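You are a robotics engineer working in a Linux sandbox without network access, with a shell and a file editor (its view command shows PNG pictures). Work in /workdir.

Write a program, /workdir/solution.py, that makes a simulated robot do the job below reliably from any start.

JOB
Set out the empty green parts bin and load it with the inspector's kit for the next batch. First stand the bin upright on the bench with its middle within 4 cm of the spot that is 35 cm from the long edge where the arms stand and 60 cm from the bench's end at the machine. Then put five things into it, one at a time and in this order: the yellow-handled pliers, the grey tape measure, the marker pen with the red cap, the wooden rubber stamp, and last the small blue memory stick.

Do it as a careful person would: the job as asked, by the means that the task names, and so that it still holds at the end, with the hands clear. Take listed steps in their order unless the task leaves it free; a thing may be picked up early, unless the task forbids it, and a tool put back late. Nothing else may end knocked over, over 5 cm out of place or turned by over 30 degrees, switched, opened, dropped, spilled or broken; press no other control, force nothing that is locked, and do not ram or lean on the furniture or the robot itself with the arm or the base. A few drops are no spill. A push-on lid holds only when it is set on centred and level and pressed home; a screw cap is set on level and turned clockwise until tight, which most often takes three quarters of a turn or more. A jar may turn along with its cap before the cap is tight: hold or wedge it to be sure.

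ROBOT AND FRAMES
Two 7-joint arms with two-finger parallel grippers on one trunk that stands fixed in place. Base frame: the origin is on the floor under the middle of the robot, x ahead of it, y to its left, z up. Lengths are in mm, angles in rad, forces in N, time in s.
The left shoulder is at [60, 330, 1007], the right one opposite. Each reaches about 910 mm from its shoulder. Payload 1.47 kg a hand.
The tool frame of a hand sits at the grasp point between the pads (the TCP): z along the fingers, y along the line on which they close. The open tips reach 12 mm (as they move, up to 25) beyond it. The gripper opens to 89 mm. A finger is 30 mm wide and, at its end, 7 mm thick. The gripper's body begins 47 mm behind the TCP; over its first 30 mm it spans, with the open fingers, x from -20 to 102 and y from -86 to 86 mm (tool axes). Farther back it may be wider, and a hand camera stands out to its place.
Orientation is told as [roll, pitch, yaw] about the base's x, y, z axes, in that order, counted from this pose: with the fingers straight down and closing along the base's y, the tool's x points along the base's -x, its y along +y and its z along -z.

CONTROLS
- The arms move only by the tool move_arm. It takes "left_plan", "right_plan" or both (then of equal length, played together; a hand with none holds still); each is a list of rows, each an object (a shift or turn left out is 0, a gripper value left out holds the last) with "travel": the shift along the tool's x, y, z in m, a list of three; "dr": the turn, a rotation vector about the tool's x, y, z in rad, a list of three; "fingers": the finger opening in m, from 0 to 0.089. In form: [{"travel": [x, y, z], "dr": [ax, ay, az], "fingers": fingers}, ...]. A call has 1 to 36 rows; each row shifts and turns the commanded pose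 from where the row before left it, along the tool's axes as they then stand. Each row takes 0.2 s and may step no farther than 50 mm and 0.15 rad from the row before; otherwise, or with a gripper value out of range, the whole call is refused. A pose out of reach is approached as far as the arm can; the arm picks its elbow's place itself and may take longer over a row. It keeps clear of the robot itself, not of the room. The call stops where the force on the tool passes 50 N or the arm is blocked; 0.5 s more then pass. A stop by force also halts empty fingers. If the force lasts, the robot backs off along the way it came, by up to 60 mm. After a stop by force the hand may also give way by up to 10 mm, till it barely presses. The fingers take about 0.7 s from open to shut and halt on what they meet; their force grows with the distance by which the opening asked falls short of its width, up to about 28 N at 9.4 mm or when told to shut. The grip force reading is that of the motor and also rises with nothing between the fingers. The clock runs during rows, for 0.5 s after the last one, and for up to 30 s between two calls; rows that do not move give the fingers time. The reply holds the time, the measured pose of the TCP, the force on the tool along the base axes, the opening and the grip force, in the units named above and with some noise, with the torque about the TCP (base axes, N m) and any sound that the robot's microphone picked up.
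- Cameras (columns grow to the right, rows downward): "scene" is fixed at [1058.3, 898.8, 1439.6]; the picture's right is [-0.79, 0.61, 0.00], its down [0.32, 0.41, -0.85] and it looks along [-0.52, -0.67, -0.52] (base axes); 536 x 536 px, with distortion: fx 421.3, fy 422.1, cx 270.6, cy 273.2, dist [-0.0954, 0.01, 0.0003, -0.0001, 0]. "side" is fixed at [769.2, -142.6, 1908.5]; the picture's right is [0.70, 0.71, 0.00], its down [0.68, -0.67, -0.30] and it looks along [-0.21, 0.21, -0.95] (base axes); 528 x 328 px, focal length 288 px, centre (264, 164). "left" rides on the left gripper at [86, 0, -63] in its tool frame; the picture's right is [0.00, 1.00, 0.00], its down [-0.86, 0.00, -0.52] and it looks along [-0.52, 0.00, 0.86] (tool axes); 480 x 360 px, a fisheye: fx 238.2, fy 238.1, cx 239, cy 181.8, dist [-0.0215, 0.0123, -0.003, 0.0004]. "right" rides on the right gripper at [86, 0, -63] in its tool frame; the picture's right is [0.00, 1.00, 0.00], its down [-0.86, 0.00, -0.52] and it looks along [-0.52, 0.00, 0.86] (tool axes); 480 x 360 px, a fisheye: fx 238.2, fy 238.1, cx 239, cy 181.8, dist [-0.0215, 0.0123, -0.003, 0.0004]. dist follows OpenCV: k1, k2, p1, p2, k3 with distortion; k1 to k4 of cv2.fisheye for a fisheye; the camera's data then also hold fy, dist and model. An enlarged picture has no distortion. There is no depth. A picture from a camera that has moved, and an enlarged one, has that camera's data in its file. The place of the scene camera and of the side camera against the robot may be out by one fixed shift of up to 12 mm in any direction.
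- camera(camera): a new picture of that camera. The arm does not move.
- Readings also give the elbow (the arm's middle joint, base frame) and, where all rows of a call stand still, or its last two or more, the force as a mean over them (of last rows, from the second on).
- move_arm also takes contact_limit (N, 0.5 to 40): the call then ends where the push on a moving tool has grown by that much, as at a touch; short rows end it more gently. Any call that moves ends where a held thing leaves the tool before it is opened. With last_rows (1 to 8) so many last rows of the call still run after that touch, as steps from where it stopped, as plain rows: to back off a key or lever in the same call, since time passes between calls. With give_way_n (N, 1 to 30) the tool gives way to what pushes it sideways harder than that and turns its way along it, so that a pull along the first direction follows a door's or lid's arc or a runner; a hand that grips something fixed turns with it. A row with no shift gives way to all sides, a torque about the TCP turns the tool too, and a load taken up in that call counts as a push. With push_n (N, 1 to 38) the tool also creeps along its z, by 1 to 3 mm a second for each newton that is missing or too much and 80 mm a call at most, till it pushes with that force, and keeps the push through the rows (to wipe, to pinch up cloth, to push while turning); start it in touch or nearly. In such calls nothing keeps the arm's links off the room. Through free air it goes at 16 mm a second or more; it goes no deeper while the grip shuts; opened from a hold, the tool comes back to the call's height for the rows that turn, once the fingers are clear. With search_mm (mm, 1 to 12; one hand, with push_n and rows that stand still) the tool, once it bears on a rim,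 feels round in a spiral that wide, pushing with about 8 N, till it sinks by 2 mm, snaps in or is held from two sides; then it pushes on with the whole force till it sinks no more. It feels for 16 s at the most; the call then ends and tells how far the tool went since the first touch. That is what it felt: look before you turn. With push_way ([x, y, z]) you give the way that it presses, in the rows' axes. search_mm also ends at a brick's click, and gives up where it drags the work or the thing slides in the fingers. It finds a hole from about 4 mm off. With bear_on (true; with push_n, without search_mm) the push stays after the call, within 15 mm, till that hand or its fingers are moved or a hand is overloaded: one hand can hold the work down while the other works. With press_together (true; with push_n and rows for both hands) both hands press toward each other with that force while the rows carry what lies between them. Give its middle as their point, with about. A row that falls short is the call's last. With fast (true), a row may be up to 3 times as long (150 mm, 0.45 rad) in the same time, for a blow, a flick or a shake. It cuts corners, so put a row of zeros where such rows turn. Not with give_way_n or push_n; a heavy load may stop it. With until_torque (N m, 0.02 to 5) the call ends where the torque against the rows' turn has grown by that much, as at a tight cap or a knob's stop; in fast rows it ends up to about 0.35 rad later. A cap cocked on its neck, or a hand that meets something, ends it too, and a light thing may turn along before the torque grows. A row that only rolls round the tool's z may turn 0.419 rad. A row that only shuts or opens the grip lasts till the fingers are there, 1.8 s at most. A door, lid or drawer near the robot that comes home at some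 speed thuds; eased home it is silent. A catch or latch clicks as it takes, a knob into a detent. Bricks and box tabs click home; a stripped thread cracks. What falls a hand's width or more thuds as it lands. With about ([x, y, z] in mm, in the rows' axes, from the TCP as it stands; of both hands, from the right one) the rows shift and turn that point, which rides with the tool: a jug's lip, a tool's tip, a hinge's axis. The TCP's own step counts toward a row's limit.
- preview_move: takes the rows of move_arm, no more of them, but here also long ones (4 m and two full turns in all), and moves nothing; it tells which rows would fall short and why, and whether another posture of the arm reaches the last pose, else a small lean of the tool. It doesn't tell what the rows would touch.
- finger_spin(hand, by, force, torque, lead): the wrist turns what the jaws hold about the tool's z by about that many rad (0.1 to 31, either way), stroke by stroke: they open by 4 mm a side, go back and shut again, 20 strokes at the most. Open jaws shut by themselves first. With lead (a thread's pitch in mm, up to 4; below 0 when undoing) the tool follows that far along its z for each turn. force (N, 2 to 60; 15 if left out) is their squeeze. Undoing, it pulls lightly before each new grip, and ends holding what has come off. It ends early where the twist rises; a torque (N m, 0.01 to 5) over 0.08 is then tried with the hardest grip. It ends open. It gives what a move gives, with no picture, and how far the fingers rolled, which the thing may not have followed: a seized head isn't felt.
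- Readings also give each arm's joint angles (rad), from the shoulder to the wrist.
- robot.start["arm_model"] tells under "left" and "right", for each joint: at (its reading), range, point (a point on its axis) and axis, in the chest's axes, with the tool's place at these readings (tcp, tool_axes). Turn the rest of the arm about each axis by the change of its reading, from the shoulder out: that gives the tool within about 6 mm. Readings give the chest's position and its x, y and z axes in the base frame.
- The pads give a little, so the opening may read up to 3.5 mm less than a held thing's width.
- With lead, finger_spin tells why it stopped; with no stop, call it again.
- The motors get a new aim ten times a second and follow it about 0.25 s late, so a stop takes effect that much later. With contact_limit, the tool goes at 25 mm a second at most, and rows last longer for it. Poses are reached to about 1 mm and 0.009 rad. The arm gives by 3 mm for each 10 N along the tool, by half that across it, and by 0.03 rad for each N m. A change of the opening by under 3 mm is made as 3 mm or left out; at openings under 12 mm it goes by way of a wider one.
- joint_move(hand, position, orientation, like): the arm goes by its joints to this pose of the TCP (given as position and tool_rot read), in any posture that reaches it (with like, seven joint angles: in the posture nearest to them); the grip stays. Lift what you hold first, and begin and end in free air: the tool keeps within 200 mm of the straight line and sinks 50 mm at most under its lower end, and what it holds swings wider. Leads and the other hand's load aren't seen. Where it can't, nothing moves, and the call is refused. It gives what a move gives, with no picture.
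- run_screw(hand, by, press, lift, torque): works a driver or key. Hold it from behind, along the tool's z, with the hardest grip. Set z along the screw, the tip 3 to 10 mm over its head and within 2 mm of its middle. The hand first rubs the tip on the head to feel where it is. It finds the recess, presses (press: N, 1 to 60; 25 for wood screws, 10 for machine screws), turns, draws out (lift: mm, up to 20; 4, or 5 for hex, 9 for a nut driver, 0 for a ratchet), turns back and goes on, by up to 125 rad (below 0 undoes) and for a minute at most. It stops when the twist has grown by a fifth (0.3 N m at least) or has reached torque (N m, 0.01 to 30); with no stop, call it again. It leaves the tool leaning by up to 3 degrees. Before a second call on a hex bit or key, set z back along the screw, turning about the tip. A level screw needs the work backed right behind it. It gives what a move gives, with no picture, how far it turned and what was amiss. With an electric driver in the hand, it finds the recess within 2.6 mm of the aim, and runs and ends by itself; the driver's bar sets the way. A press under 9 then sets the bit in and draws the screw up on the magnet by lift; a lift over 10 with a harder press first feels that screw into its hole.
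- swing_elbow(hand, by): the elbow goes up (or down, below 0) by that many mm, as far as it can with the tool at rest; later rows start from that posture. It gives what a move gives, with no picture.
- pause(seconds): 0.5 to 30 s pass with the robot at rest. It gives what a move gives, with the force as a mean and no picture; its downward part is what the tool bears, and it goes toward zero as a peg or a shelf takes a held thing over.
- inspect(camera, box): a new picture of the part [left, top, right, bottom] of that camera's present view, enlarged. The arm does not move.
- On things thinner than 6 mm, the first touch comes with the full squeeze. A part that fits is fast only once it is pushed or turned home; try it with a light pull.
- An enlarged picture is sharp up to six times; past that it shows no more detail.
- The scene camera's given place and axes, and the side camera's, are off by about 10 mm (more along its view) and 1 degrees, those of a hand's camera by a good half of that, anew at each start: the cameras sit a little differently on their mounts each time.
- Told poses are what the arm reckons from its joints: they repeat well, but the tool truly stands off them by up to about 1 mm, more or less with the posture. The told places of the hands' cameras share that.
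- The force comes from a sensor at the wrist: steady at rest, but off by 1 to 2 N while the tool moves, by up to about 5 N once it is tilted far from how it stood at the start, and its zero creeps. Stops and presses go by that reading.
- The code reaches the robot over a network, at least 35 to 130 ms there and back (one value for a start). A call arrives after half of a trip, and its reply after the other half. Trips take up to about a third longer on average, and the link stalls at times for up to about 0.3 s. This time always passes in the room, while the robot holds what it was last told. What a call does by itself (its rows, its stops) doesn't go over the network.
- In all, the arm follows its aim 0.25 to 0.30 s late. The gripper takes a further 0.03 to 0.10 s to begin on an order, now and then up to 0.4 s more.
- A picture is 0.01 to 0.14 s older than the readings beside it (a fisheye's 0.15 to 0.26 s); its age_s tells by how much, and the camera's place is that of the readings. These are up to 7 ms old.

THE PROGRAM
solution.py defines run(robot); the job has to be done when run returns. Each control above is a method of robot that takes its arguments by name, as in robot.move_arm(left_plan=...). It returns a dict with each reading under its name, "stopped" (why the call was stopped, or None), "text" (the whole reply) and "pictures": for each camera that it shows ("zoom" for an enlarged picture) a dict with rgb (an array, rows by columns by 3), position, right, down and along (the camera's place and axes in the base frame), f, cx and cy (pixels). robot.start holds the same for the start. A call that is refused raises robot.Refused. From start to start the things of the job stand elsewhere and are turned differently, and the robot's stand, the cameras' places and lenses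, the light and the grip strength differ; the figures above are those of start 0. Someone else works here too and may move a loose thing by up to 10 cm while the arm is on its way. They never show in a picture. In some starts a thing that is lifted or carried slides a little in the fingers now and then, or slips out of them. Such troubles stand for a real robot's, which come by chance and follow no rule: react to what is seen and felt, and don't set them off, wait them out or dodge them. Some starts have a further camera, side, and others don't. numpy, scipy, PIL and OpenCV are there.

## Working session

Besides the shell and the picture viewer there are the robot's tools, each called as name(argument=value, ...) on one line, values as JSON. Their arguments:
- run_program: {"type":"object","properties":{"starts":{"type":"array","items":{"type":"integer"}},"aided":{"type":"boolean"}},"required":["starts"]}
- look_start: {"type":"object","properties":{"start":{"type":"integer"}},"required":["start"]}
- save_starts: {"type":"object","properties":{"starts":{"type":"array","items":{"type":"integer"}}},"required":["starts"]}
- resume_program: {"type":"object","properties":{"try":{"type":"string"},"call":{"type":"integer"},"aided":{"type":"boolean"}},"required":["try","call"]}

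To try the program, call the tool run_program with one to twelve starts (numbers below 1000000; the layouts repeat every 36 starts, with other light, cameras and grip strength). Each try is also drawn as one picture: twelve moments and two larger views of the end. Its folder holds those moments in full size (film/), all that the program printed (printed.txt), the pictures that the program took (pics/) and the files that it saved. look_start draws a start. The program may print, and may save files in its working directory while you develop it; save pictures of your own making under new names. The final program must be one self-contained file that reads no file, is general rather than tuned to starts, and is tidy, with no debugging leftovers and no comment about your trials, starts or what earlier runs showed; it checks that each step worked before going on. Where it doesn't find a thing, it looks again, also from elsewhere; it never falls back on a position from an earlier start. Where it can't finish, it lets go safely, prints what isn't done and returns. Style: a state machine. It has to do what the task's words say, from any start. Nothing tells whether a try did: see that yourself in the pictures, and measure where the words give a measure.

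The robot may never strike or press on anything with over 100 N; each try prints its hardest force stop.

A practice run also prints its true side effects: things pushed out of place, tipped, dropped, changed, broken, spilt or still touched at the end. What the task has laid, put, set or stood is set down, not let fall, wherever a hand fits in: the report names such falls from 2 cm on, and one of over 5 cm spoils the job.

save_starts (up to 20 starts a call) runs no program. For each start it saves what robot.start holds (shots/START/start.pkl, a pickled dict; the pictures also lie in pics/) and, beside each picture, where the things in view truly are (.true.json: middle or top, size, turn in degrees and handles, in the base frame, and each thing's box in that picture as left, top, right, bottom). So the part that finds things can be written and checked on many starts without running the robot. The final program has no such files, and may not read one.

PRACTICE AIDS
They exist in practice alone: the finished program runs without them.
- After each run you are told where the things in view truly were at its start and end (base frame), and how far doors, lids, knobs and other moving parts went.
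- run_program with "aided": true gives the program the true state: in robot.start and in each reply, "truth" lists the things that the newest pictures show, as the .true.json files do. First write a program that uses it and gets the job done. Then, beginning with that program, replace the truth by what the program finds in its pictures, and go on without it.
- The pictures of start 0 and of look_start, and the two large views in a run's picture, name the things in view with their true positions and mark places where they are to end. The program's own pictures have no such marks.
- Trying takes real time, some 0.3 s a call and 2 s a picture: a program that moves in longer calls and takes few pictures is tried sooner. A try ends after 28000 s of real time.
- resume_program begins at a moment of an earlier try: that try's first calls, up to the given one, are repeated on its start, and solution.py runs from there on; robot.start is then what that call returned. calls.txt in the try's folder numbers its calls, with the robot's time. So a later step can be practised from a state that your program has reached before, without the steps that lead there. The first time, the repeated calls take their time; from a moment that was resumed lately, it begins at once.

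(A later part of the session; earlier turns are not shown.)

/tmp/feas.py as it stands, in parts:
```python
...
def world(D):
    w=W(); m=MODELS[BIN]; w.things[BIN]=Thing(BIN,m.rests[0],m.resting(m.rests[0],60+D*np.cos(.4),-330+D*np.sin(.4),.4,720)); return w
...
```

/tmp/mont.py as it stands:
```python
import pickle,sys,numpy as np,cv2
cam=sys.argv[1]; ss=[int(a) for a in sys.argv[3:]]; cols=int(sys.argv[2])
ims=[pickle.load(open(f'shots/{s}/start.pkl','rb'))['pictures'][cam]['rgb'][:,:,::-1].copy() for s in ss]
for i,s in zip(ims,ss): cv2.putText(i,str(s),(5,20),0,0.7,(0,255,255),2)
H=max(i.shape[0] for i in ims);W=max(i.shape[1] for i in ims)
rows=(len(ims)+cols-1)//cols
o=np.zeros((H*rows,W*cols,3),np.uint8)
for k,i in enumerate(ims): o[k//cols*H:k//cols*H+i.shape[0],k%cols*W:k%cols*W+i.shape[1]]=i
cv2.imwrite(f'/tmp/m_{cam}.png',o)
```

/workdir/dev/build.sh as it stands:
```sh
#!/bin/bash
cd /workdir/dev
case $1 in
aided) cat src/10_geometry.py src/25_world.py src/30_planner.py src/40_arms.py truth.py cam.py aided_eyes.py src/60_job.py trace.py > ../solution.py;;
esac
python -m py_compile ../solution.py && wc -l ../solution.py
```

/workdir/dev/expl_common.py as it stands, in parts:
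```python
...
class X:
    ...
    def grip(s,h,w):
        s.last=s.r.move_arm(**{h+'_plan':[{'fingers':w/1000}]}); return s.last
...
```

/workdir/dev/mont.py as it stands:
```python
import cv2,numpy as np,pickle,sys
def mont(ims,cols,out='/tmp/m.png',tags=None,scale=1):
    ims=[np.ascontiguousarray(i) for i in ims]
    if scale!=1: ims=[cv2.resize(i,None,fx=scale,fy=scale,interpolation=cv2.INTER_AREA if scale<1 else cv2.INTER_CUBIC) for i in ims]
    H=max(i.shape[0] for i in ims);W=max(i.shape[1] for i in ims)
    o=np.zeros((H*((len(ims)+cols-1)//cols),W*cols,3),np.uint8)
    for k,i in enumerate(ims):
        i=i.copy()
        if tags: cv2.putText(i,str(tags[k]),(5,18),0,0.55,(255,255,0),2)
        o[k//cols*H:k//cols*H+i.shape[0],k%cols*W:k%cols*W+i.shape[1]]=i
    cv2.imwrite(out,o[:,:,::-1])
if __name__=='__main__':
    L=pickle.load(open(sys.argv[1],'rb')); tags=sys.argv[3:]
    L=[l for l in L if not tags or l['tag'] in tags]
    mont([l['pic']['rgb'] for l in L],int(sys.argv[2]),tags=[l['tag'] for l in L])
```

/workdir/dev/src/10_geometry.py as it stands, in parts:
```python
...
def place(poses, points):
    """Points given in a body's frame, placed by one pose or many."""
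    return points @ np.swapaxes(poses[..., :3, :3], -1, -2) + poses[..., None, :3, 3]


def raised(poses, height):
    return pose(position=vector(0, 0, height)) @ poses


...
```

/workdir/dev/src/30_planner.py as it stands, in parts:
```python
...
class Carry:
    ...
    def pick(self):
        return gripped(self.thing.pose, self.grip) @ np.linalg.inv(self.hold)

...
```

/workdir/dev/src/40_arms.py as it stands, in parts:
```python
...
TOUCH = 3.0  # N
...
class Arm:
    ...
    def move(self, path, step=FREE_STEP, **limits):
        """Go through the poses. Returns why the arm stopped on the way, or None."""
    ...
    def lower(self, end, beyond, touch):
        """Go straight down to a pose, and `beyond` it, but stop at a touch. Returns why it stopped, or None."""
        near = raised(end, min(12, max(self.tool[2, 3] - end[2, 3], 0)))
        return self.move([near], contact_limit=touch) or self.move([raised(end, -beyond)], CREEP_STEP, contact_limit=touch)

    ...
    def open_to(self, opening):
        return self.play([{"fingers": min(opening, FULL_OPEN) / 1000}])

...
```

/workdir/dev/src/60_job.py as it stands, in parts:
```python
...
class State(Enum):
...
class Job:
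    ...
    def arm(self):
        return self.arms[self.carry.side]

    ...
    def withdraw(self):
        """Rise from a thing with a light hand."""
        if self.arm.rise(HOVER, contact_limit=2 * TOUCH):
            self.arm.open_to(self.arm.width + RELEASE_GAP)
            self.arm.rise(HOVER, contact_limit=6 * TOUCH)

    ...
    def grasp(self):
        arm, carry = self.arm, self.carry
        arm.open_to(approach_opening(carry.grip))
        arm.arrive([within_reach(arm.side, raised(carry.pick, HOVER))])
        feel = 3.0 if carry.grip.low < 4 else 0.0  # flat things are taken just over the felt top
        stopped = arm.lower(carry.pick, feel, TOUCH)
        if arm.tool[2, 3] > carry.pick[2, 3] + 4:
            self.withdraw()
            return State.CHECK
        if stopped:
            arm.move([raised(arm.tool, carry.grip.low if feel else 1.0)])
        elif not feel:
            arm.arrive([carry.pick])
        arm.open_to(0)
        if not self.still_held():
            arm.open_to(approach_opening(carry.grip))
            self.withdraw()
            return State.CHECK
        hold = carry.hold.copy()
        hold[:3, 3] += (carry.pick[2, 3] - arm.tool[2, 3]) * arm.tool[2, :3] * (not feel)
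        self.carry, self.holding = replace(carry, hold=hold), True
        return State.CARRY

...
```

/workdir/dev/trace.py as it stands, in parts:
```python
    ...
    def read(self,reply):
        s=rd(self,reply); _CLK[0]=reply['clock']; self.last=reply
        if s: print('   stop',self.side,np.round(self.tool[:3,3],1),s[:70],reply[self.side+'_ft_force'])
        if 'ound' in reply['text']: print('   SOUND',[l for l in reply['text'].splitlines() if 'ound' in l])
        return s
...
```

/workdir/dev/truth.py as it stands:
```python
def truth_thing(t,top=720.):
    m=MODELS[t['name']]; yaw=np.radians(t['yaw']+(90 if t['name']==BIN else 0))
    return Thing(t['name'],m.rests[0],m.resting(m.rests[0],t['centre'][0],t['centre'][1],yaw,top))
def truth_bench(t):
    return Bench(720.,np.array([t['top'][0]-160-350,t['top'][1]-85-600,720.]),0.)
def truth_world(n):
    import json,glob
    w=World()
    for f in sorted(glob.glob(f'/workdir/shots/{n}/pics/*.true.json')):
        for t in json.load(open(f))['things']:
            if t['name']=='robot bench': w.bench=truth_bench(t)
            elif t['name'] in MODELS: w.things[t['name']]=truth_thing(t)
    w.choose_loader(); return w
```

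run_program(starts=[0], aided=true)

```text
start 0: the program ran to its end; ended at 322 s after 176 calls; force stops 0; side effects: none; picture: runs/007_start0/film.png
truly, at the start (base frame, mm): parts bin middle [788.0, 313.0, 782.0], turned 0.0 degrees; robot bench top [1000.0, 85.0, 720.0], turned 180.0 degrees; pliers middle [607.0, -163.0, 728.0], turned -129.0 degrees; tape measure middle [879.0, -241.0, 753.0], turned -36.0 degrees; marker pen middle [640.0, -344.0, 729.0], turned -75.0 degrees; rubber stamp middle [559.0, 62.0, 759.0], turned 48.0 degrees; memory stick middle [714.0, -165.0, 724.0], turned 75.0 degrees
truly, at the end (base frame, mm): parts bin middle [828.0, -8.0, 782.0], turned -68.0 degrees; robot bench top [1000.0, 85.0, 720.0], turned 180.0 degrees; pliers middle [809.0, 25.0, 732.0], turned -159.0 degrees; tape measure middle [828.0, -36.0, 757.0], turned -15.0 degrees; marker pen middle [779.0, 16.0, 746.0], turned 4.0 degrees; rubber stamp middle [762.0, -60.0, 763.0], turned -68.0 degrees; memory stick middle [762.0, -5.0, 752.0], turned 59.0 degrees
e tool changed by as muc [-0.1, 0.1, -1.0]
   let go at [0.8 0.5 0.9] w 32.0
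[190s #96] set_down->CHECK  cpu0.0
   look tape measure moved 1.4 0.00 [828. -36. 758.] tilt 1
   look parts bin moved 0.0 0.00 [828.  -8. 782.] tilt 0
[193s #103] plan->APPROACH marker pen right w17 final=True cost 2.9 from [ 640. -344.  729.] to [783.   3. 763.] cpu0.3
   look marker pen moved 0.0 0.00 [ 640. -344.  729.] tilt 0
[208s #113] grasp->CARRY width 16.6 off [ 0.1 -0.3 -2.5] cpu0.0
[215s #116] transport->SET_DOWN width 16.6 off [ 3.000e-01 -1.000e-01  1.414e+02] cpu0.0
   stop right [766.4  -7.8 789.9] stopped in row 9 (right hand): the force on the tool changed by as muc [0.0, -0.1, 0.3]
   let go at [-0.3 -0.4 -0.3] w 16.6
[229s #120] set_down->CHECK  cpu0.0
   truth {'name': 'marker pen', 'centre': [779.0, 14.0, 746.0], 'size': [135.0, 20.0, 18.0], 'yaw': 3.0, 'tilt': 59, 'foot_top_z': [731.0, 761.0]}
   look marker pen moved 14.7 0.05 [779.  14. 740.] tilt 59
   look parts bin moved 0.0 0.00 [828.  -8. 782.] tilt 0
[232s #127] plan->APPROACH rubber stamp right w32 final=True cost 1.2 from [559.  62. 759.] to [761. -60. 763.] cpu0.3
   look rubber stamp moved 0.0 0.00 [559.  62. 759.] tilt 0
[250s #138] grasp->CARRY width 31.4 off [0.6 0.5 0. ] cpu0.0
[260s #141] transport->SET_DOWN width 31.4 off [ -0.2   0.9 138.7] cpu0.0
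   stop right [755.  -58.6 805.6] stopped in row 7 (right hand): the force on the tool changed by as muc [-0.4, -0.2, 0.7]
   let go at [ 0.4 -0.   0.8] w 31.4
[273s #145] set_down->CHECK  cpu0.0
   look rubber stamp moved 1.2 0.00 [762. -60. 763.] tilt 0
   look parts bin moved 0.0 0.00 [828.  -8. 782.] tilt 0
[277s #152] plan->APPROACH memory stick right w18 final=True cost 3.5 from [ 714. -165.  724.] to [765.  -3. 760.] cpu0.3
   look memory stick moved 0.0 0.00 [ 714. -165.  724.] tilt 0
[293s #162] grasp->CARRY width 17.9 off [ 1.1 -0.6 -1.7] cpu0.0
[299s #164] transport->SET_DOWN width 17.9 off [ -1.1   0.3 128.6] cpu0.0
   stop right [761.5  -9.8 788. ] stopped in row 9 (right hand): the force on the tool changed by as muc [-0.1, 0.1, 0.8]
   let go at [ 0.4 -0.4 -0.9] w 17.9
[312s #168] set_down->CHECK  cpu0.0
   truth {'name': 'memory stick', 'centre': [762.0, -5.0, 752.0], 'size': [58.0, 18.0, 9.0], 'yaw': 59.0, 'tilt': 14, 'foot_top_z': [741.0, 764.0]}
   look memory stick moved 18.3 0.35 [762.  -5. 746.] tilt 14
   look parts bin moved 0.0 0.00 [828.  -8. 782.] tilt 0
[316s #175] plan->FINISH  cpu0.0
[322s #176] finish->DONE  cpu0.0
```

View /workdir/runs/007_start0/film.png

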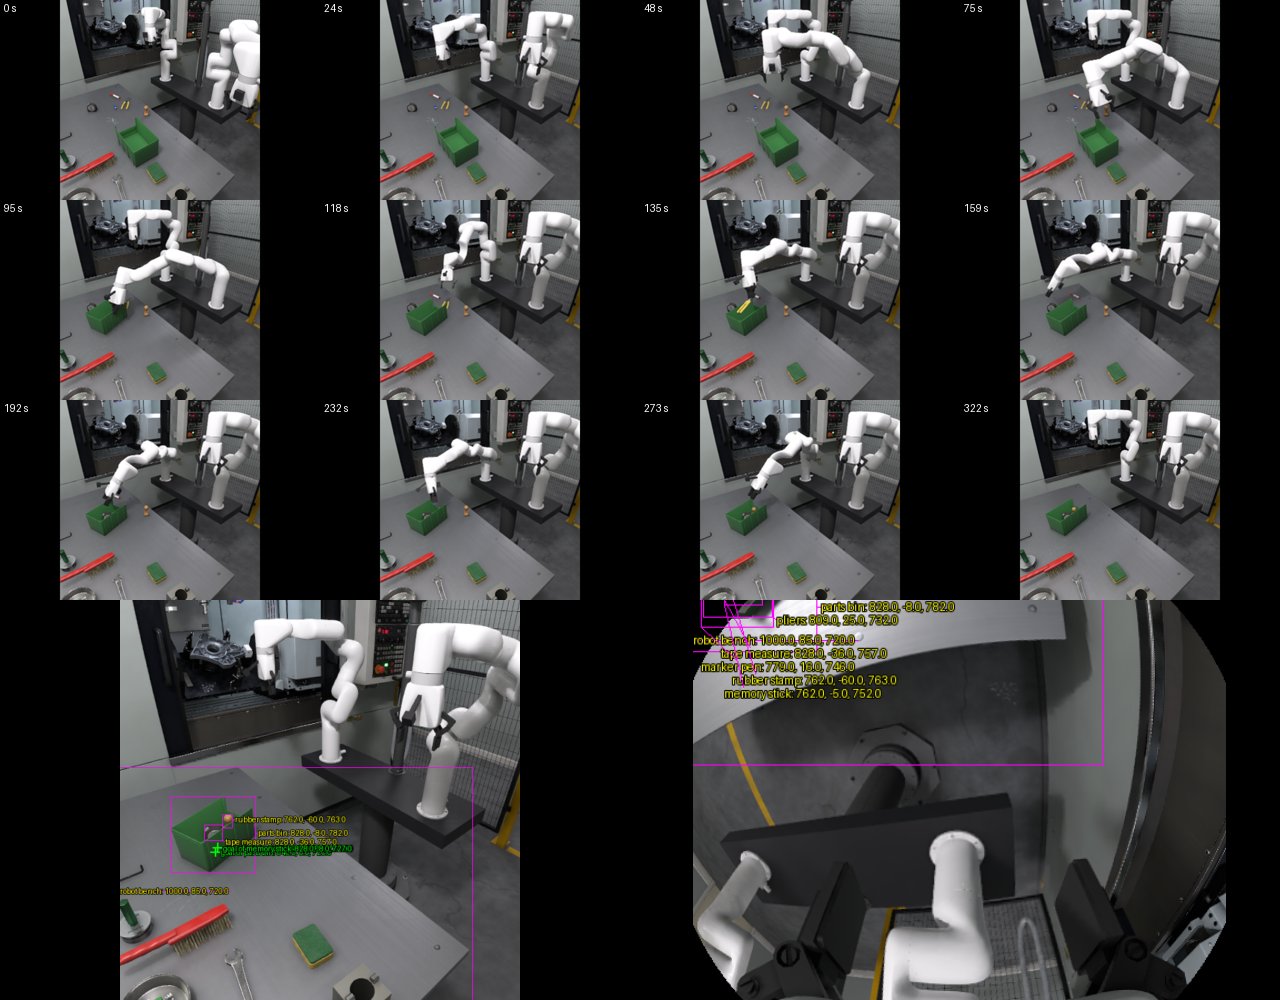

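```bash
cd /workdir; head -32 runs/007_start0/printed.txt | cut -c1-200; ls runs/007_start0; du -sh runs/007_start0; df -h /workdir | tail -1
```

```text
[70s #29] survey->PLAN  cpu0.2
[70s #29] plan->APPROACH parts bin left w3.0 final=True cost 0.4 from [788. 313. 782.] to [826.  -6. 782.] cpu0.5
   look parts bin moved 0.0 0.00 [788. 313. 782.] tilt 0
[88s #41] grasp->CARRY width 3.2 off [ 0.4 -0.6  0. ] cpu0.0
[93s #43] transport->SET_DOWN width 3.2 off [-0.1 -0.6 22.3] cpu0.0
   stop left [795.8  59.1 841.5] stopped in row 11 (left hand): the force on the tool changed by as muc [0.6, -0.8, -0.4]
   let go at [ 0.2 -0.3 -0.5] w 2.9
[104s #47] set_down->CHECK  cpu0.0
   look parts bin moved 1.5 0.01 [828.  -8. 782.] tilt 0
[107s #51] plan->APPROACH pliers right w25 final=True cost 1.6 from [ 607. -163.  728.] to [818.  20. 761.] cpu0.1
   look pliers moved 0.0 0.00 [ 607. -163.  728.] tilt 1
[129s #64] grasp->CARRY width 24.0 off [ 1.4 -0.8 -2. ] cpu0.0
[135s #67] transport->SET_DOWN width 24.0 off [ -0.6   1.2 139.8] cpu0.0
   stop right [780.5  -6.6 805. ] stopped in row 5 (right hand): the force on the tool changed by as muc [-0.5, 0.2, -2.0]
   let go at [0.4 0.1 6. ] w 24.0
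[149s #71] set_down->CHECK  cpu0.0
   look pliers moved 10.3 0.05 [809.  25. 730.] tilt 1
   look parts bin moved 0.0 0.00 [828.  -8. 782.] tilt 0
[153s #78] plan->APPROACH tape measure right w32 final=True cost 2.3 from [ 879. -241.  754.] to [828. -37. 757.] cpu0.2
   look tape measure moved 0.0 0.00 [ 879. -241.  754.] tilt 1
[168s #89] grasp->CARRY width 32.0 off [ 0.6  0.5 -0. ] cpu0.0
[175s #92] transport->SET_DOWN width 32.0 off [-1.000e-01  1.000e+00  1.561e+02] cpu0.0
   stop right [814.2 -33.  791.6] stopped in row 8 (right hand): the force on the tool changed by as muc [-0.1, 0.1, -1.0]
   let go at [0.8 0.5 0.9] w 32.0
[190s #96] set_down->CHECK  cpu0.0
   look tape measure moved 1.4 0.00 [828. -36. 758.] tilt 1
   look parts bin moved 0.0 0.00 [828.  -8. 782.] tilt 0
[193s #103] plan->APPROACH marker pen right w17 final=True cost 2.9 from [ 640. -344.  729.] to [783.   3. 763.] cpu0.3
   look marker pen moved 0.0 0.00 [ 640. -344.  729.] tilt 0
[208s #113] grasp->CARRY width 16.6 off [ 0.1 -0.3 -2.5] cpu0.0
[215s #116] transport->SET_DOWN width 16.6 off [ 3.000e-01 -1.000e-01  1.414e+02] cpu0.0
   stop right [766.4  -7.8 789.9] stopped in row 9 (right hand): the force on the tool changed by as muc [0.0, -0.1, 0.3]
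calls.txt
film
film.png
log.pkl
pics
printed.txt
solution.py
42M	runs/007_start0
/dev/vda        252G  2.0G   80G   3% /
```

```bash
cd /workdir; python - <<'E'
p='dev/src/60_job.py'; s=open(p).read()
old=s[s.index("        feel = 3.0 if carry.grip.low"):s.index("        arm.open_to(0)\n")]
s=s.replace(old,'''        pick, flat = carry.pick, carry.grip.low < 4
        # Flat things are taken just over the top, which the tips feel for first.
        tips_high = place(pick, arm.points)[:, 2].min() - self.world.bench.top if flat else 0.0
        touched = arm.lower(raised(pick, -tips_high), 4.0 * flat, TOUCH)
        if arm.tool[2, 3] > pick[2, 3] - tips_high + 5:
            self.withdraw()
            return State.CHECK
        arm.move([raised(arm.tool, max(tips_high, 1.0)) if touched else pick])
''')
s=s.replace('''        hold = carry.hold.copy()
        hold[:3, 3] += (carry.pick[2, 3] - arm.tool[2, 3]) * arm.tool[2, :3] * (not feel)
        self.carry, self.holding = replace(carry, hold=hold), True
''','''        self.holding = True
''')
open(p,'w').write(s)
E
cat >> dev/trace.py <<'E'
import builtins
def print(*a,**k):
    with open('trace.txt','a') as f: builtins.print(*a,file=f)
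    if str(a[0]).startswith(('Not ','The ')): builtins.print(*a)
np.set_printoptions(suppress=True)
E
dev/build.sh aided
```

```text
1209 ../solution.py
```

run_program(starts=[1,2,3,8,14,19,21,25,27,28,32,34], aided=true)

```text
start 1: the program ran to its end; ended at 545 s after 356 calls; force stops 0; side effects: pliers was let fall 4 cm into its place; picture: runs/008_start1/film.png
truly, at the start (base frame, mm): parts bin middle [820.0, 72.0, 782.0], turned -3.0 degrees; robot bench top [1050.0, 35.0, 720.0], turned 180.0 degrees; pliers middle [593.0, -132.0, 728.0], turned 126.0 degrees; tape measure middle [899.0, -256.0, 753.0], turned 67.0 degrees; marker pen middle [736.0, -307.0, 729.0], turned -99.0 degrees; rubber stamp middle [591.0, 17.0, 759.0], turned -26.0 degrees; memory stick middle [774.0, -204.0, 724.0], turned -12.0 degrees
truly, at the end (base frame, mm): parts bin middle [858.0, -80.0, 782.0], turned -65.0 degrees; robot bench top [1050.0, 35.0, 720.0], turned 180.0 degrees; pliers middle [820.0, -58.0, 732.0], turned -156.0 degrees; tape measure middle [857.0, -112.0, 757.0], turned -8.0 degrees; marker pen middle [813.0, -66.0, 746.0], turned 179.0 degrees; rubber stamp middle [794.0, -135.0, 763.0], turned -63.0 degrees; memory stick middle [774.0, -204.0, 724.0], turned -12.0 degrees
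Not finished: too many tries with the memory stick.

start 2: the program ran to its end; ended at 656 s after 398 calls; force stops 0; side effects: pliers was let fall 4 cm into its place; picture: runs/008_start2/film.png
truly, at the start (base frame, mm): parts bin middle [788.0, 332.0, 782.0], turned 178.0 degrees; robot bench top [1000.0, 135.0, 720.0], turned 180.0 degrees; pliers middle [661.0, 41.0, 728.0], turned 71.0 degrees; tape measure middle [786.0, -144.0, 753.0], turned 79.0 degrees; marker pen middle [679.0, -244.0, 729.0], turned -34.0 degrees; rubber stamp middle [552.0, 194.0, 759.0], turned -152.0 degrees; memory stick middle [700.0, -100.0, 724.0], turned 180.0 degrees
truly, at the end (base frame, mm): parts bin middle [816.0, 36.0, 782.0], turned -64.0 degrees; robot bench top [1000.0, 135.0, 720.0], turned 180.0 degrees; pliers middle [656.0, -40.0, 728.0], turned -96.0 degrees; tape measure middle [772.0, -170.0, 753.0], turned 32.0 degrees; marker pen middle [679.0, -244.0, 729.0], turned -34.0 degrees; rubber stamp middle [552.0, 194.0, 759.0], turned -152.0 degrees; memory stick middle [670.0, -121.0, 724.0], turned -96.0 degrees; six millimetre hex key middle [1130.0, 0.0, 723.0], turned 180.0 degrees
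The pliers slipped out of the fingers.
The memory stick slipped out of the fingers.
The pliers slipped out of the fingers.
Not finished: too many tries with the pliers.

start 3: the program ran to its end; ended at 469 s after 271 calls; force stops 0; side effects: none; picture: runs/008_start3/film.png
truly, at the start (base frame, mm): parts bin middle [806.0, 182.0, 782.0], turned -75.0 degrees; robot bench top [1050.0, 35.0, 720.0], turned 180.0 degrees; pliers middle [635.0, -141.0, 728.0], turned -3.0 degrees; tape measure middle [857.0, -311.0, 753.0], turned -131.0 degrees; marker pen middle [685.0, -379.0, 729.0], turned -47.0 degrees; rubber stamp middle [637.0, -12.0, 759.0], turned -157.0 degrees; memory stick middle [710.0, -230.0, 724.0], turned -176.0 degrees
truly, at the end (base frame, mm): parts bin middle [864.0, -61.0, 782.0], turned -71.0 degrees; robot bench top [1050.0, 35.0, 720.0], turned 180.0 degrees; pliers middle [619.0, -300.0, 728.0], turned -93.0 degrees; tape measure middle [857.0, -311.0, 753.0], turned -131.0 degrees; marker pen middle [704.0, -474.0, 728.0], turned 6.0 degrees; rubber stamp middle [637.0, -12.0, 759.0], turned -157.0 degrees; memory stick middle [757.0, -289.0, 724.0], turned -23.0 degrees
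The pliers slipped out of the fingers.
The pliers slipped out of the fingers.
The pliers slipped out of the fingers.
The pliers slipped out of the fingers.
The pliers slipped out of the fingers.
The pliers slipped out of the fingers.
The pliers slipped out of the fingers.
The pliers slipped out of the fingers.
Not finished: too many tries with the pliers.

start 8: the program ran to its end; ended at 513 s after 287 calls; force stops 0; side effects: pliers was dropped, not set down; pliers was let fall 12 cm into its place; memory stick was let fall 5 cm into its place; picture: runs/008_start8/film.png
truly, at the start (base frame, mm): parts bin middle [751.0, 264.0, 782.0], turned 179.0 degrees; robot bench top [1000.0, 135.0, 720.0], turned -180.0 degrees; pliers middle [535.0, -60.0, 728.0], turned -96.0 degrees; tape measure middle [823.0, -231.0, 753.0], turned 106.0 degrees; marker pen middle [648.0, -292.0, 729.0], turned 91.0 degrees; rubber stamp middle [625.0, 74.0, 759.0], turned 118.0 degrees; memory stick middle [762.0, -119.0, 724.0], turned 122.0 degrees
truly, at the end (base frame, mm): parts bin middle [814.0, 44.0, 782.0], turned -65.0 degrees; robot bench top [1000.0, 135.0, 720.0], turned -180.0 degrees; pliers middle [747.0, 67.0, 765.0], turned -163.0 degrees; tape measure middle [816.0, 16.0, 757.0], turned 168.0 degrees; marker pen middle [793.0, 72.0, 758.0], turned -165.0 degrees; rubber stamp middle [749.0, -9.0, 763.0], turned 116.0 degrees; memory stick middle [776.0, 24.0, 753.0], turned 58.0 degrees

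start 14: the program ran to its end; ended at 488 s after 295 calls; force stops 0; side effects: pliers on the floor; pliers was dropped, not set down; pliers was let fall 77 cm into its place; picture: runs/008_start14/film.png
truly, at the start (base frame, mm): parts bin middle [796.0, 373.0, 782.0], turned 1.0 degrees; robot bench top [1000.0, 135.0, 720.0], turned 180.0 degrees; pliers middle [577.0, -29.0, 728.0], turned 36.0 degrees; tape measure middle [908.0, -160.0, 753.0], turned 50.0 degrees; marker pen middle [653.0, -199.0, 729.0], turned 144.0 degrees; rubber stamp middle [633.0, 149.0, 759.0], turned -177.0 degrees; memory stick middle [776.0, -103.0, 724.0], turned -27.0 degrees
truly, at the end (base frame, mm): parts bin middle [815.0, 36.0, 782.0], turned -64.0 degrees; robot bench top [1000.0, 135.0, 720.0], turned 180.0 degrees; pliers middle [383.0, -316.0, 8.0], turned -177.0 degrees; tape measure middle [908.0, -160.0, 753.0], turned 50.0 degrees; marker pen middle [678.0, -239.0, 729.0], turned 97.0 degrees; rubber stamp middle [633.0, 149.0, 759.0], turned -177.0 degrees; memory stick middle [775.0, -178.0, 724.0], turned -22.0 degrees
The pliers slipped out of the fingers.
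The pliers slipped out of the fingers.
The pliers slipped out of the fingers.
The pliers slipped out of the fingers.
Not finished: too many tries with the pliers.

start 19: the program ran to its end; ended at 631 s after 328 calls; force stops 0; side effects: pliers was dropped, not set down; pliers was let fall 11 cm into its place; picture: runs/008_start19/film.png
truly, at the start (base frame, mm): parts bin middle [827.0, 209.0, 782.0], turned 13.0 degrees; robot bench top [1050.0, 135.0, 720.0], turned 180.0 degrees; pliers middle [592.0, -43.0, 728.0], turned 91.0 degrees; tape measure middle [843.0, -216.0, 753.0], turned -43.0 degrees; marker pen middle [635.0, -305.0, 729.0], turned -122.0 degrees; rubber stamp middle [587.0, 124.0, 759.0], turned -172.0 degrees; memory stick middle [739.0, -159.0, 724.0], turned -171.0 degrees
truly, at the end (base frame, mm): parts bin middle [869.0, 58.0, 782.0], turned -109.0 degrees; robot bench top [1050.0, 135.0, 720.0], turned 180.0 degrees; pliers middle [828.0, 103.0, 765.0], turned 158.0 degrees; tape measure middle [826.0, 43.0, 757.0], turned -52.0 degrees; marker pen middle [855.0, 97.0, 763.0], turned -26.0 degrees; rubber stamp middle [778.0, 70.0, 763.0], turned -108.0 degrees; memory stick middle [834.0, 119.0, 788.0], turned -154.0 degrees
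The marker pen slipped out of the fingers.
The marker pen slipped out of the fingers.

start 21: the program ran to its end; ended at 550 s after 298 calls; force stops 0; side effects: pliers was dropped, not set down; pliers was let fall 10 cm into its place; picture: runs/008_start21/film.png
truly, at the start (base frame, mm): parts bin middle [797.0, 180.0, 782.0], turned 82.0 degrees; robot bench top [1000.0, 85.0, 720.0], turned 180.0 degrees; pliers middle [562.0, -113.0, 728.0], turned -145.0 degrees; tape measure middle [823.0, -250.0, 753.0], turned -75.0 degrees; marker pen middle [675.0, -310.0, 729.0], turned 79.0 degrees; rubber stamp middle [591.0, 97.0, 759.0], turned 155.0 degrees; memory stick middle [752.0, -191.0, 724.0], turned 124.0 degrees
truly, at the end (base frame, mm): parts bin middle [831.0, -5.0, 782.0], turned -68.0 degrees; robot bench top [1000.0, 85.0, 720.0], turned 180.0 degrees; pliers middle [762.0, 25.0, 765.0], turned -163.0 degrees; tape measure middle [832.0, -33.0, 757.0], turned 164.0 degrees; marker pen middle [803.0, 27.0, 760.0], turned 14.0 degrees; rubber stamp middle [764.0, -56.0, 763.0], turned 112.0 degrees; memory stick middle [793.0, -24.0, 748.0], turned 72.0 degrees
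The pliers slipped out of the fingers.

start 25: the program ran to its end; ended at 539 s after 315 calls; force stops 0; side effects: pliers was dropped, not set down; pliers was let fall 5 cm into its place; picture: runs/008_start25/film.png
truly, at the start (base frame, mm): parts bin middle [805.0, 224.0, 782.0], turned -90.0 degrees; robot bench top [1000.0, 135.0, 720.0], turned 180.0 degrees; pliers middle [609.0, -3.0, 728.0], turned 180.0 degrees; tape measure middle [865.0, -234.0, 753.0], turned 102.0 degrees; marker pen middle [624.0, -264.0, 729.0], turned -53.0 degrees; rubber stamp middle [563.0, 93.0, 759.0], turned -61.0 degrees; memory stick middle [823.0, -127.0, 724.0], turned -177.0 degrees
truly, at the end (base frame, mm): parts bin middle [816.0, 36.0, 782.0], turned -64.0 degrees; robot bench top [1000.0, 135.0, 720.0], turned 180.0 degrees; pliers middle [604.0, -206.0, 728.0], turned -57.0 degrees; tape measure middle [865.0, -234.0, 753.0], turned 102.0 degrees; marker pen middle [591.0, -291.0, 728.0], turned -42.0 degrees; rubber stamp middle [563.0, 93.0, 759.0], turned -61.0 degrees; memory stick middle [723.0, -190.0, 724.0], turned 51.0 degrees
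The pliers slipped out of the fingers.
The pliers slipped out of the fingers.
The pliers slipped out of the fingers.
The pliers slipped out of the fingers.
Not finished: too many tries with the pliers.

start 27: the program ran to its end; ended at 397 s after 227 calls; force stops 0; side effects: none; picture: runs/008_start27/film.png
truly, at the start (base frame, mm): parts bin middle [750.0, 335.0, 782.0], turned -90.0 degrees; robot bench top [1000.0, 135.0, 720.0], turned -180.0 degrees; pliers middle [537.0, -39.0, 728.0], turned -99.0 degrees; tape measure middle [784.0, -118.0, 753.0], turned -131.0 degrees; marker pen middle [598.0, -239.0, 729.0], turned 93.0 degrees; rubber stamp middle [556.0, 141.0, 759.0], turned 125.0 degrees; memory stick middle [681.0, -61.0, 724.0], turned -12.0 degrees
truly, at the end (base frame, mm): parts bin middle [817.0, 37.0, 782.0], turned -64.0 degrees; robot bench top [1000.0, 135.0, 720.0], turned -180.0 degrees; pliers middle [790.0, 69.0, 732.0], turned -153.0 degrees; tape measure middle [821.0, 8.0, 757.0], turned 169.0 degrees; marker pen middle [773.0, 59.0, 744.0], turned -173.0 degrees; rubber stamp middle [755.0, -19.0, 763.0], turned 115.0 degrees; memory stick middle [756.0, 29.0, 750.0], turned 62.0 degrees

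start 28: the program ran to its end; ended at 433 s after 269 calls; force stops 0; side effects: none; picture: runs/008_start28/film.png
truly, at the start (base frame, mm): parts bin middle [827.0, 302.0, 782.0], turned 174.0 degrees; robot bench top [1000.0, 135.0, 720.0], turned 180.0 degrees; pliers middle [607.0, 76.0, 728.0], turned 19.0 degrees; tape measure middle [828.0, -160.0, 753.0], turned 139.0 degrees; marker pen middle [660.0, -266.0, 729.0], turned -4.0 degrees; rubber stamp middle [582.0, 183.0, 759.0], turned 19.0 degrees; memory stick middle [746.0, -107.0, 724.0], turned 155.0 degrees
truly, at the end (base frame, mm): parts bin middle [811.0, 66.0, 782.0], turned -66.0 degrees; robot bench top [1000.0, 135.0, 720.0], turned 180.0 degrees; pliers middle [607.0, 76.0, 728.0], turned 19.0 degrees; tape measure middle [828.0, -160.0, 753.0], turned 139.0 degrees; marker pen middle [660.0, -266.0, 729.0], turned -4.0 degrees; rubber stamp middle [582.0, 183.0, 759.0], turned 19.0 degrees; memory stick middle [668.0, -137.0, 724.0], turned -71.0 degrees
Not finished: too many tries with the pliers.

start 32: the program ran to its end; ended at 442 s after 287 calls; force stops 0; side effects: chip brush tipped; pliers on the floor; chip brush was pushed out of place; picture: runs/008_start32/film.png
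truly, at the start (base frame, mm): parts bin middle [806.0, 303.0, 782.0], turned 174.0 degrees; robot bench top [1000.0, 85.0, 720.0], turned -180.0 degrees; pliers middle [570.0, -77.0, 728.0], turned 48.0 degrees; tape measure middle [873.0, -237.0, 753.0], turned -94.0 degrees; marker pen middle [627.0, -333.0, 729.0], turned -146.0 degrees; rubber stamp middle [531.0, 68.0, 759.0], turned -85.0 degrees; memory stick middle [684.0, -197.0, 724.0], turned -14.0 degrees
truly, at the end (base frame, mm): parts bin middle [828.0, -8.0, 782.0], turned -67.0 degrees; robot bench top [1000.0, 85.0, 720.0], turned -180.0 degrees; pliers middle [295.0, -202.0, 8.0], turned 69.0 degrees; tape measure middle [873.0, -237.0, 753.0], turned -94.0 degrees; marker pen middle [627.0, -333.0, 729.0], turned -146.0 degrees; rubber stamp middle [531.0, 68.0, 759.0], turned -85.0 degrees; memory stick middle [684.0, -197.0, 724.0], turned -14.0 degrees
The pliers slipped out of the fingers.
The pliers slipped out of the fingers.
The pliers slipped out of the fingers.
Not finished: too many tries with the pliers.

start 34: the program ran to its end; ended at 375 s after 235 calls; force stops 0; side effects: none; picture: runs/008_start34/film.png
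truly, at the start (base frame, mm): parts bin middle [887.0, 176.0, 782.0], turned 155.0 degrees; robot bench top [1000.0, 135.0, 720.0], turned 180.0 degrees; pliers middle [566.0, -99.0, 728.0], turned -98.0 degrees; tape measure middle [791.0, -148.0, 753.0], turned -90.0 degrees; marker pen middle [611.0, -318.0, 729.0], turned -132.0 degrees; rubber stamp middle [579.0, 51.0, 759.0], turned -175.0 degrees; memory stick middle [671.0, -122.0, 724.0], turned 83.0 degrees
truly, at the end (base frame, mm): parts bin middle [910.0, 145.0, 782.0], turned 156.0 degrees; robot bench top [1000.0, 135.0, 720.0], turned 180.0 degrees; pliers middle [566.0, -99.0, 728.0], turned -98.0 degrees; tape measure middle [791.0, -148.0, 753.0], turned -90.0 degrees; marker pen middle [611.0, -318.0, 729.0], turned -132.0 degrees; rubber stamp middle [579.0, 51.0, 759.0], turned -175.0 degrees; memory stick middle [671.0, -122.0, 724.0], turned 83.0 degrees; six millimetre hex key middle [1130.0, 0.0, 723.0], turned 180.0 degrees; chip brush middle [1070.0, 370.0, 759.0], turned -177.0 degrees; plug gauge middle [1150.0, 250.0, 777.0], turned 180.0 degrees
Not finished: too many tries with the parts bin.
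```

```bash
cd /workdir; cut -c1-190 runs/008_start3/trace.txt | head -48; echo ------; cut -c1-190 runs/008_start8/trace.txt | grep -A14 "APPROACH pliers" | head -30
```

```text
[70s #27] survey->PLAN  cpu0.3
[70s #27] plan->APPROACH parts bin left w3.0 final=True cost 1.4 from [806. 182. 782.] to [863. -59. 782.] cpu0.5
   look parts bin moved 0.0 0.00 [806. 182. 782.] tilt 0
[85s #38] grasp->CARRY width 3.1 off [-0.1  0.4  0.7] cpu0.0
[90s #41] transport->SET_DOWN width 3.1 off [ 0.2  0.2 21.7] cpu0.0
   stop left [823.4   2.1 840.7] stopped in row 9 (left hand): the force on the tool changed by as much [0.9, 0.2, -1.5]
   let go at [ 0.6 -1.2  0.6] w 2.9
[101s #45] set_down->CHECK  cpu0.0
   look parts bin moved 0.9 0.00 [864. -61. 782.] tilt 0
[104s #49] plan->APPROACH pliers left w25 final=False cost 3.5 from [ 635. -141.  728.] to [620. 161. 728.] cpu1.9
   look pliers moved 0.0 0.00 [ 635. -141.  728.] tilt 1
   stop left [ 680.5 -143.1  747.6] stopped in row 9 (left hand): the force on the tool changed by as much [0.6, 0.3, 0.3]
[122s #60] grasp->CARRY width 24.7 off [1.2 1.  0.5] cpu0.0
   stop left [ 680.6 -143.4  830.8] stopped in row 3 (left hand): the held thing left the tool; the comman [0.6, 0.3, -0.1]
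   NOT ARRIVED [606. 118. 863.] [273.99   1.84] [0.983, 1.175, -0.618, 0.86, 0.37, 0.892, 0.562] clock: 124.2
left_position: [680.6, -143.4, 830.8]
left_tool_rot: [-0.005, 0.409, 3.089]
left_ft_force: [0.6, 0.3, -0.1]
left_torque: [-0.06, 0.08, -0.01]
left_gripper_width: 0.0
left_grip_force: 18.0
The pliers slipped out of the fingers.
[129s #63] transport->CHECK width 0.0 off [  74.2 -261.9  179.7] cpu0.1
   look pliers moved 4.1 0.16 [ 639. -142.  728.] tilt 1
[131s #67] plan->APPROACH pliers right w25 final=False cost 3.2 from [ 639. -142.  728.] to [ 604. -180.  728.] cpu2.3
   look pliers moved 0.0 0.00 [ 639. -142.  728.] tilt 1
   stop right [ 685.  -151.6  747.7] stopped in row 8 (right hand): the force on the tool changed by as muc [0.5, -0.1, 0.0]
[158s #80] grasp->CARRY width 24.5 off [0.6 0.4 1.1] cpu0.0
   stop right [ 673.1 -163.5  789.6] stopped in row 3 (right hand): the held thing left the tool; the comma [0.5, 0.6, -0.3]
   NOT ARRIVED [ 605. -227.  788.] [92.86  1.14] [0.45, 0.63, -0.164, 1.808, -0.305, 0.449, 1.002] clock: 160.1
left_position: [380.4, 430.3, 1139.9]
left_tool_rot: [0.0, 0.003, -2.841]
left_ft_force: [-0.1, -0.1, 0.1]
left_torque: [0.01, -0.02, 0.01]
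left_gripper_width: 88.8
left_grip_force: 0.0
l
The pliers slipped out of the fingers.
[165s #83] transport->CHECK width 0.0 off [ 68.3  63.  138.4] cpu0.0
   look pliers moved 5.0 0.17 [ 643. -145.  728.] tilt 1
[168s #87] plan->APPROACH pliers left w25 final=False cost 3.6 from [ 643. -145.  728.] to [637. 153. 728.] cpu1.8
   look pliers moved 0.0 0.00 [ 643. -145.  728.] tilt 1
   stop left [ 684.6 -161.3  747.5] stopped in row 9 (left hand): the force on the tool changed by as much [0.8, -0.1, 0.5]
[195s #101] grasp->CARRY width 24.0 off [0.9 1.9 0.4] cpu0.0
   stop left [ 684.4 -160.4  834.4] stopped in row 3 (left hand): the held thing left the tool; the comman [1.0, -0.1, 0.1]
   NOT ARRIVED [618. 113. 863.] [282.48   1.63] [0.934, 1.192, -0.581, 0.799, 0.494, 0.883, 0.157] clock: 197.0
left_position: [684.4, -160.4, 834.4]
left_tool_rot: [-0.009, 0.389, 2.754]
------
[220s #119] plan->APPROACH pliers right w25 final=True cost 1.6 from [535. -60. 728.] to [803.  65. 760.] cpu0.2
   look pliers moved 0.0 0.00 [535. -60. 728.] tilt 1
   stop right [ 530.6 -114.2  747.8] stopped in row 8 (right hand): the force on the tool changed by as muc [0.3, -0.9, 0.4]
[242s #131] grasp->CARRY width 24.5 off [ 0.8  0.3 -0. ] cpu0.0
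[248s #134] transport->SET_DOWN width 24.0 off [ -3.4  -1.2 154.9] cpu0.0
   stop right [765.8  35.1 821. ] stopped in row 4 (right hand): the force on the tool changed by as muc [-0.2, -0.8, -2.0]
[254s #135] set_down->CARRY  cpu0.2
[257s #137] transport->SET_DOWN width 24.0 off [  0.3   0.4 124.5] cpu0.0
   stop right [751.4  24.6 824. ] stopped in row 3 (right hand): the force on the tool changed by as muc [0.2, -0.5, -1.4]
[262s #138] set_down->CARRY  cpu0.2
[266s #140] transport->SET_DOWN width 24.0 off [ -0.4  -0.6 154.6] cpu0.0
   stop right [780.5  37.7 816.6] stopped in row 4 (right hand): the force on the tool changed by as muc [-0.1, -0.8, -1.3]
[272s #141] set_down->CARRY  cpu0.2
[275s #143] transport->SET_DOWN width 24.0 off [ -0.2   0.4 154.3] cpu0.0
   stop right [747.2  33.8 922. ] stopped in row 2 (right hand): the force on the tool changed by as muc [-0.2, -0.8, -2.7]
```

```bash
cd /workdir; for s in 1 28 34; do echo == $s; tail -8 runs/008_start$s/trace.txt | cut -c1-330; done; echo == 32;  head -22 runs/008_start32/trace.txt | cut -c1-200; python dev/mont.py runs/005_start0/log.pkl 3 pliers_top pliers_obl pliers_sc
```

```text
== 1
[527s #339] grasp->CHECK width 39.6 off [ -0.2   0.4 159.9] cpu0.0
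   look memory stick moved 0.0 0.00 [ 774. -204.  724.] tilt 0
[529s #343] plan->APPROACH memory stick right w18 final=True cost 8.1 from [ 774. -204.  724.] to [801. -51. 765.] cpu0.4
   look memory stick moved 0.0 0.00 [ 774. -204.  724.] tilt 0
   stop right [ 759.8 -201.6  810.4] stopped in row 2 (right hand): the force on the tool changed by as muc [-0.5, -1.1, 0.5]
[543s #352] grasp->CHECK width 39.9 off [  0.2  -0.2 160. ] cpu0.0
   look memory stick moved 0.0 0.00 [ 774. -204.  724.] tilt 0
Not finished: too many tries with the memory stick.
== 28
[410s #251] grasp->CHECK width 46.8 off [  0.1  -0.4 105.7] cpu0.0
   look pliers moved 0.0 0.00 [607.  76. 728.] tilt 1
[413s #255] plan->APPROACH pliers left w25 final=False cost 3.9 from [607.  76. 728.] to [589.   7. 728.] cpu1.8
   look pliers moved 0.0 0.00 [607.  76. 728.] tilt 1
   stop left [650.4  91.6 755.5] stopped in row 5 (left hand): the force on the tool changed by as much [-0.2, -0.2, 0.6]
[430s #265] grasp->CHECK width 47.2 off [  0.5   0.2 104.7] cpu0.0
   look pliers moved 0.0 0.00 [607.  76. 728.] tilt 1
Not finished: too many tries with the pliers.
== 34
   look parts bin moved 0.0 0.00 [907. 137. 782.] tilt 0
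[348s #214] grasp->CHECK width 34.0 off [ -0.4   0.4 100.1] cpu0.0
   look parts bin moved 4.5 0.00 [909. 141. 782.] tilt 0
[350s #218] plan->APPROACH parts bin left w12 final=False cost 7.9 from [909. 141. 782.] to [748. 204. 782.] cpu1.1
   look parts bin moved 0.0 0.00 [909. 141. 782.] tilt 0
[372s #231] grasp->CHECK width 34.0 off [ -0.7  -0.6 100.3] cpu0.0
   look parts bin moved 4.1 0.00 [910. 145. 782.] tilt 0
Not finished: too many tries with the parts bin.
== 32
[70s #28] survey->PLAN  cpu0.3
[70s #28] plan->APPROACH parts bin left w3.0 final=False cost 0.5 from [806. 303. 782.] to [804. 300. 782.] cpu1.9
   look parts bin moved 0.0 0.00 [806. 303. 782.] tilt 0
[88s #39] grasp->CARRY width 3.3 off [ 0.4 -0.4  0.8] cpu0.0
[93s #41] transport->SET_DOWN width 3.3 off [-0.2 -0.1 21.9] cpu0.0
   stop left [765.3 239.  839.1] stopped in row 10 (left hand): the force on the tool changed by as muc [-0.1, -0.6, -1.0]
   let go at [ 0.4 -0.5  0.7] w 2.6
[102s #45] set_down->CHECK  cpu0.0
   look parts bin moved 1.0 0.00 [804. 300. 782.] tilt 0
[104s #49] plan->APPROACH parts bin left w3.0 final=True cost 0.4 from [804. 300. 782.] to [826.  -6. 782.] cpu0.6
   look parts bin moved 0.0 0.00 [804. 300. 782.] tilt 0
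[119s #60] grasp->CARRY width 3.3 off [-0.8  0.5  0.6] cpu0.0
[125s #63] transport->SET_DOWN width 3.3 off [ 0.1  0.6 22.8] cpu0.0
   stop left [796.6  58.4 846.1] stopped in row 7 (left hand): the force on the tool changed by as much [0.1, -0.1, -1.5]
   let go at [ 1.  -1.   4.8] w 2.6
[134s #67] set_down->CHECK  cpu0.0
   look parts bin moved 0.5 0.00 [828.  -8. 782.] tilt 0
[136s #71] plan->APPROACH pliers left w25 final=False cost 1.7 from [570. -77. 728.] to [582. -97. 728.] cpu2.0
   look pliers moved 0.0 0.00 [570. -77. 728.] tilt 1
   stop left [604.3 -39.2 744.9] stopped in row 9 (left hand): the force on the tool changed by as much [0.0, 0.0, 0.4]
[154s #82] grasp->CARRY width 26.7 off [0.4 1.1 0.3] cpu0.0
[161s #84] transport->SET_DOWN width 24.8 off [ 0.  -0.2 66.7] cpu0.1
```

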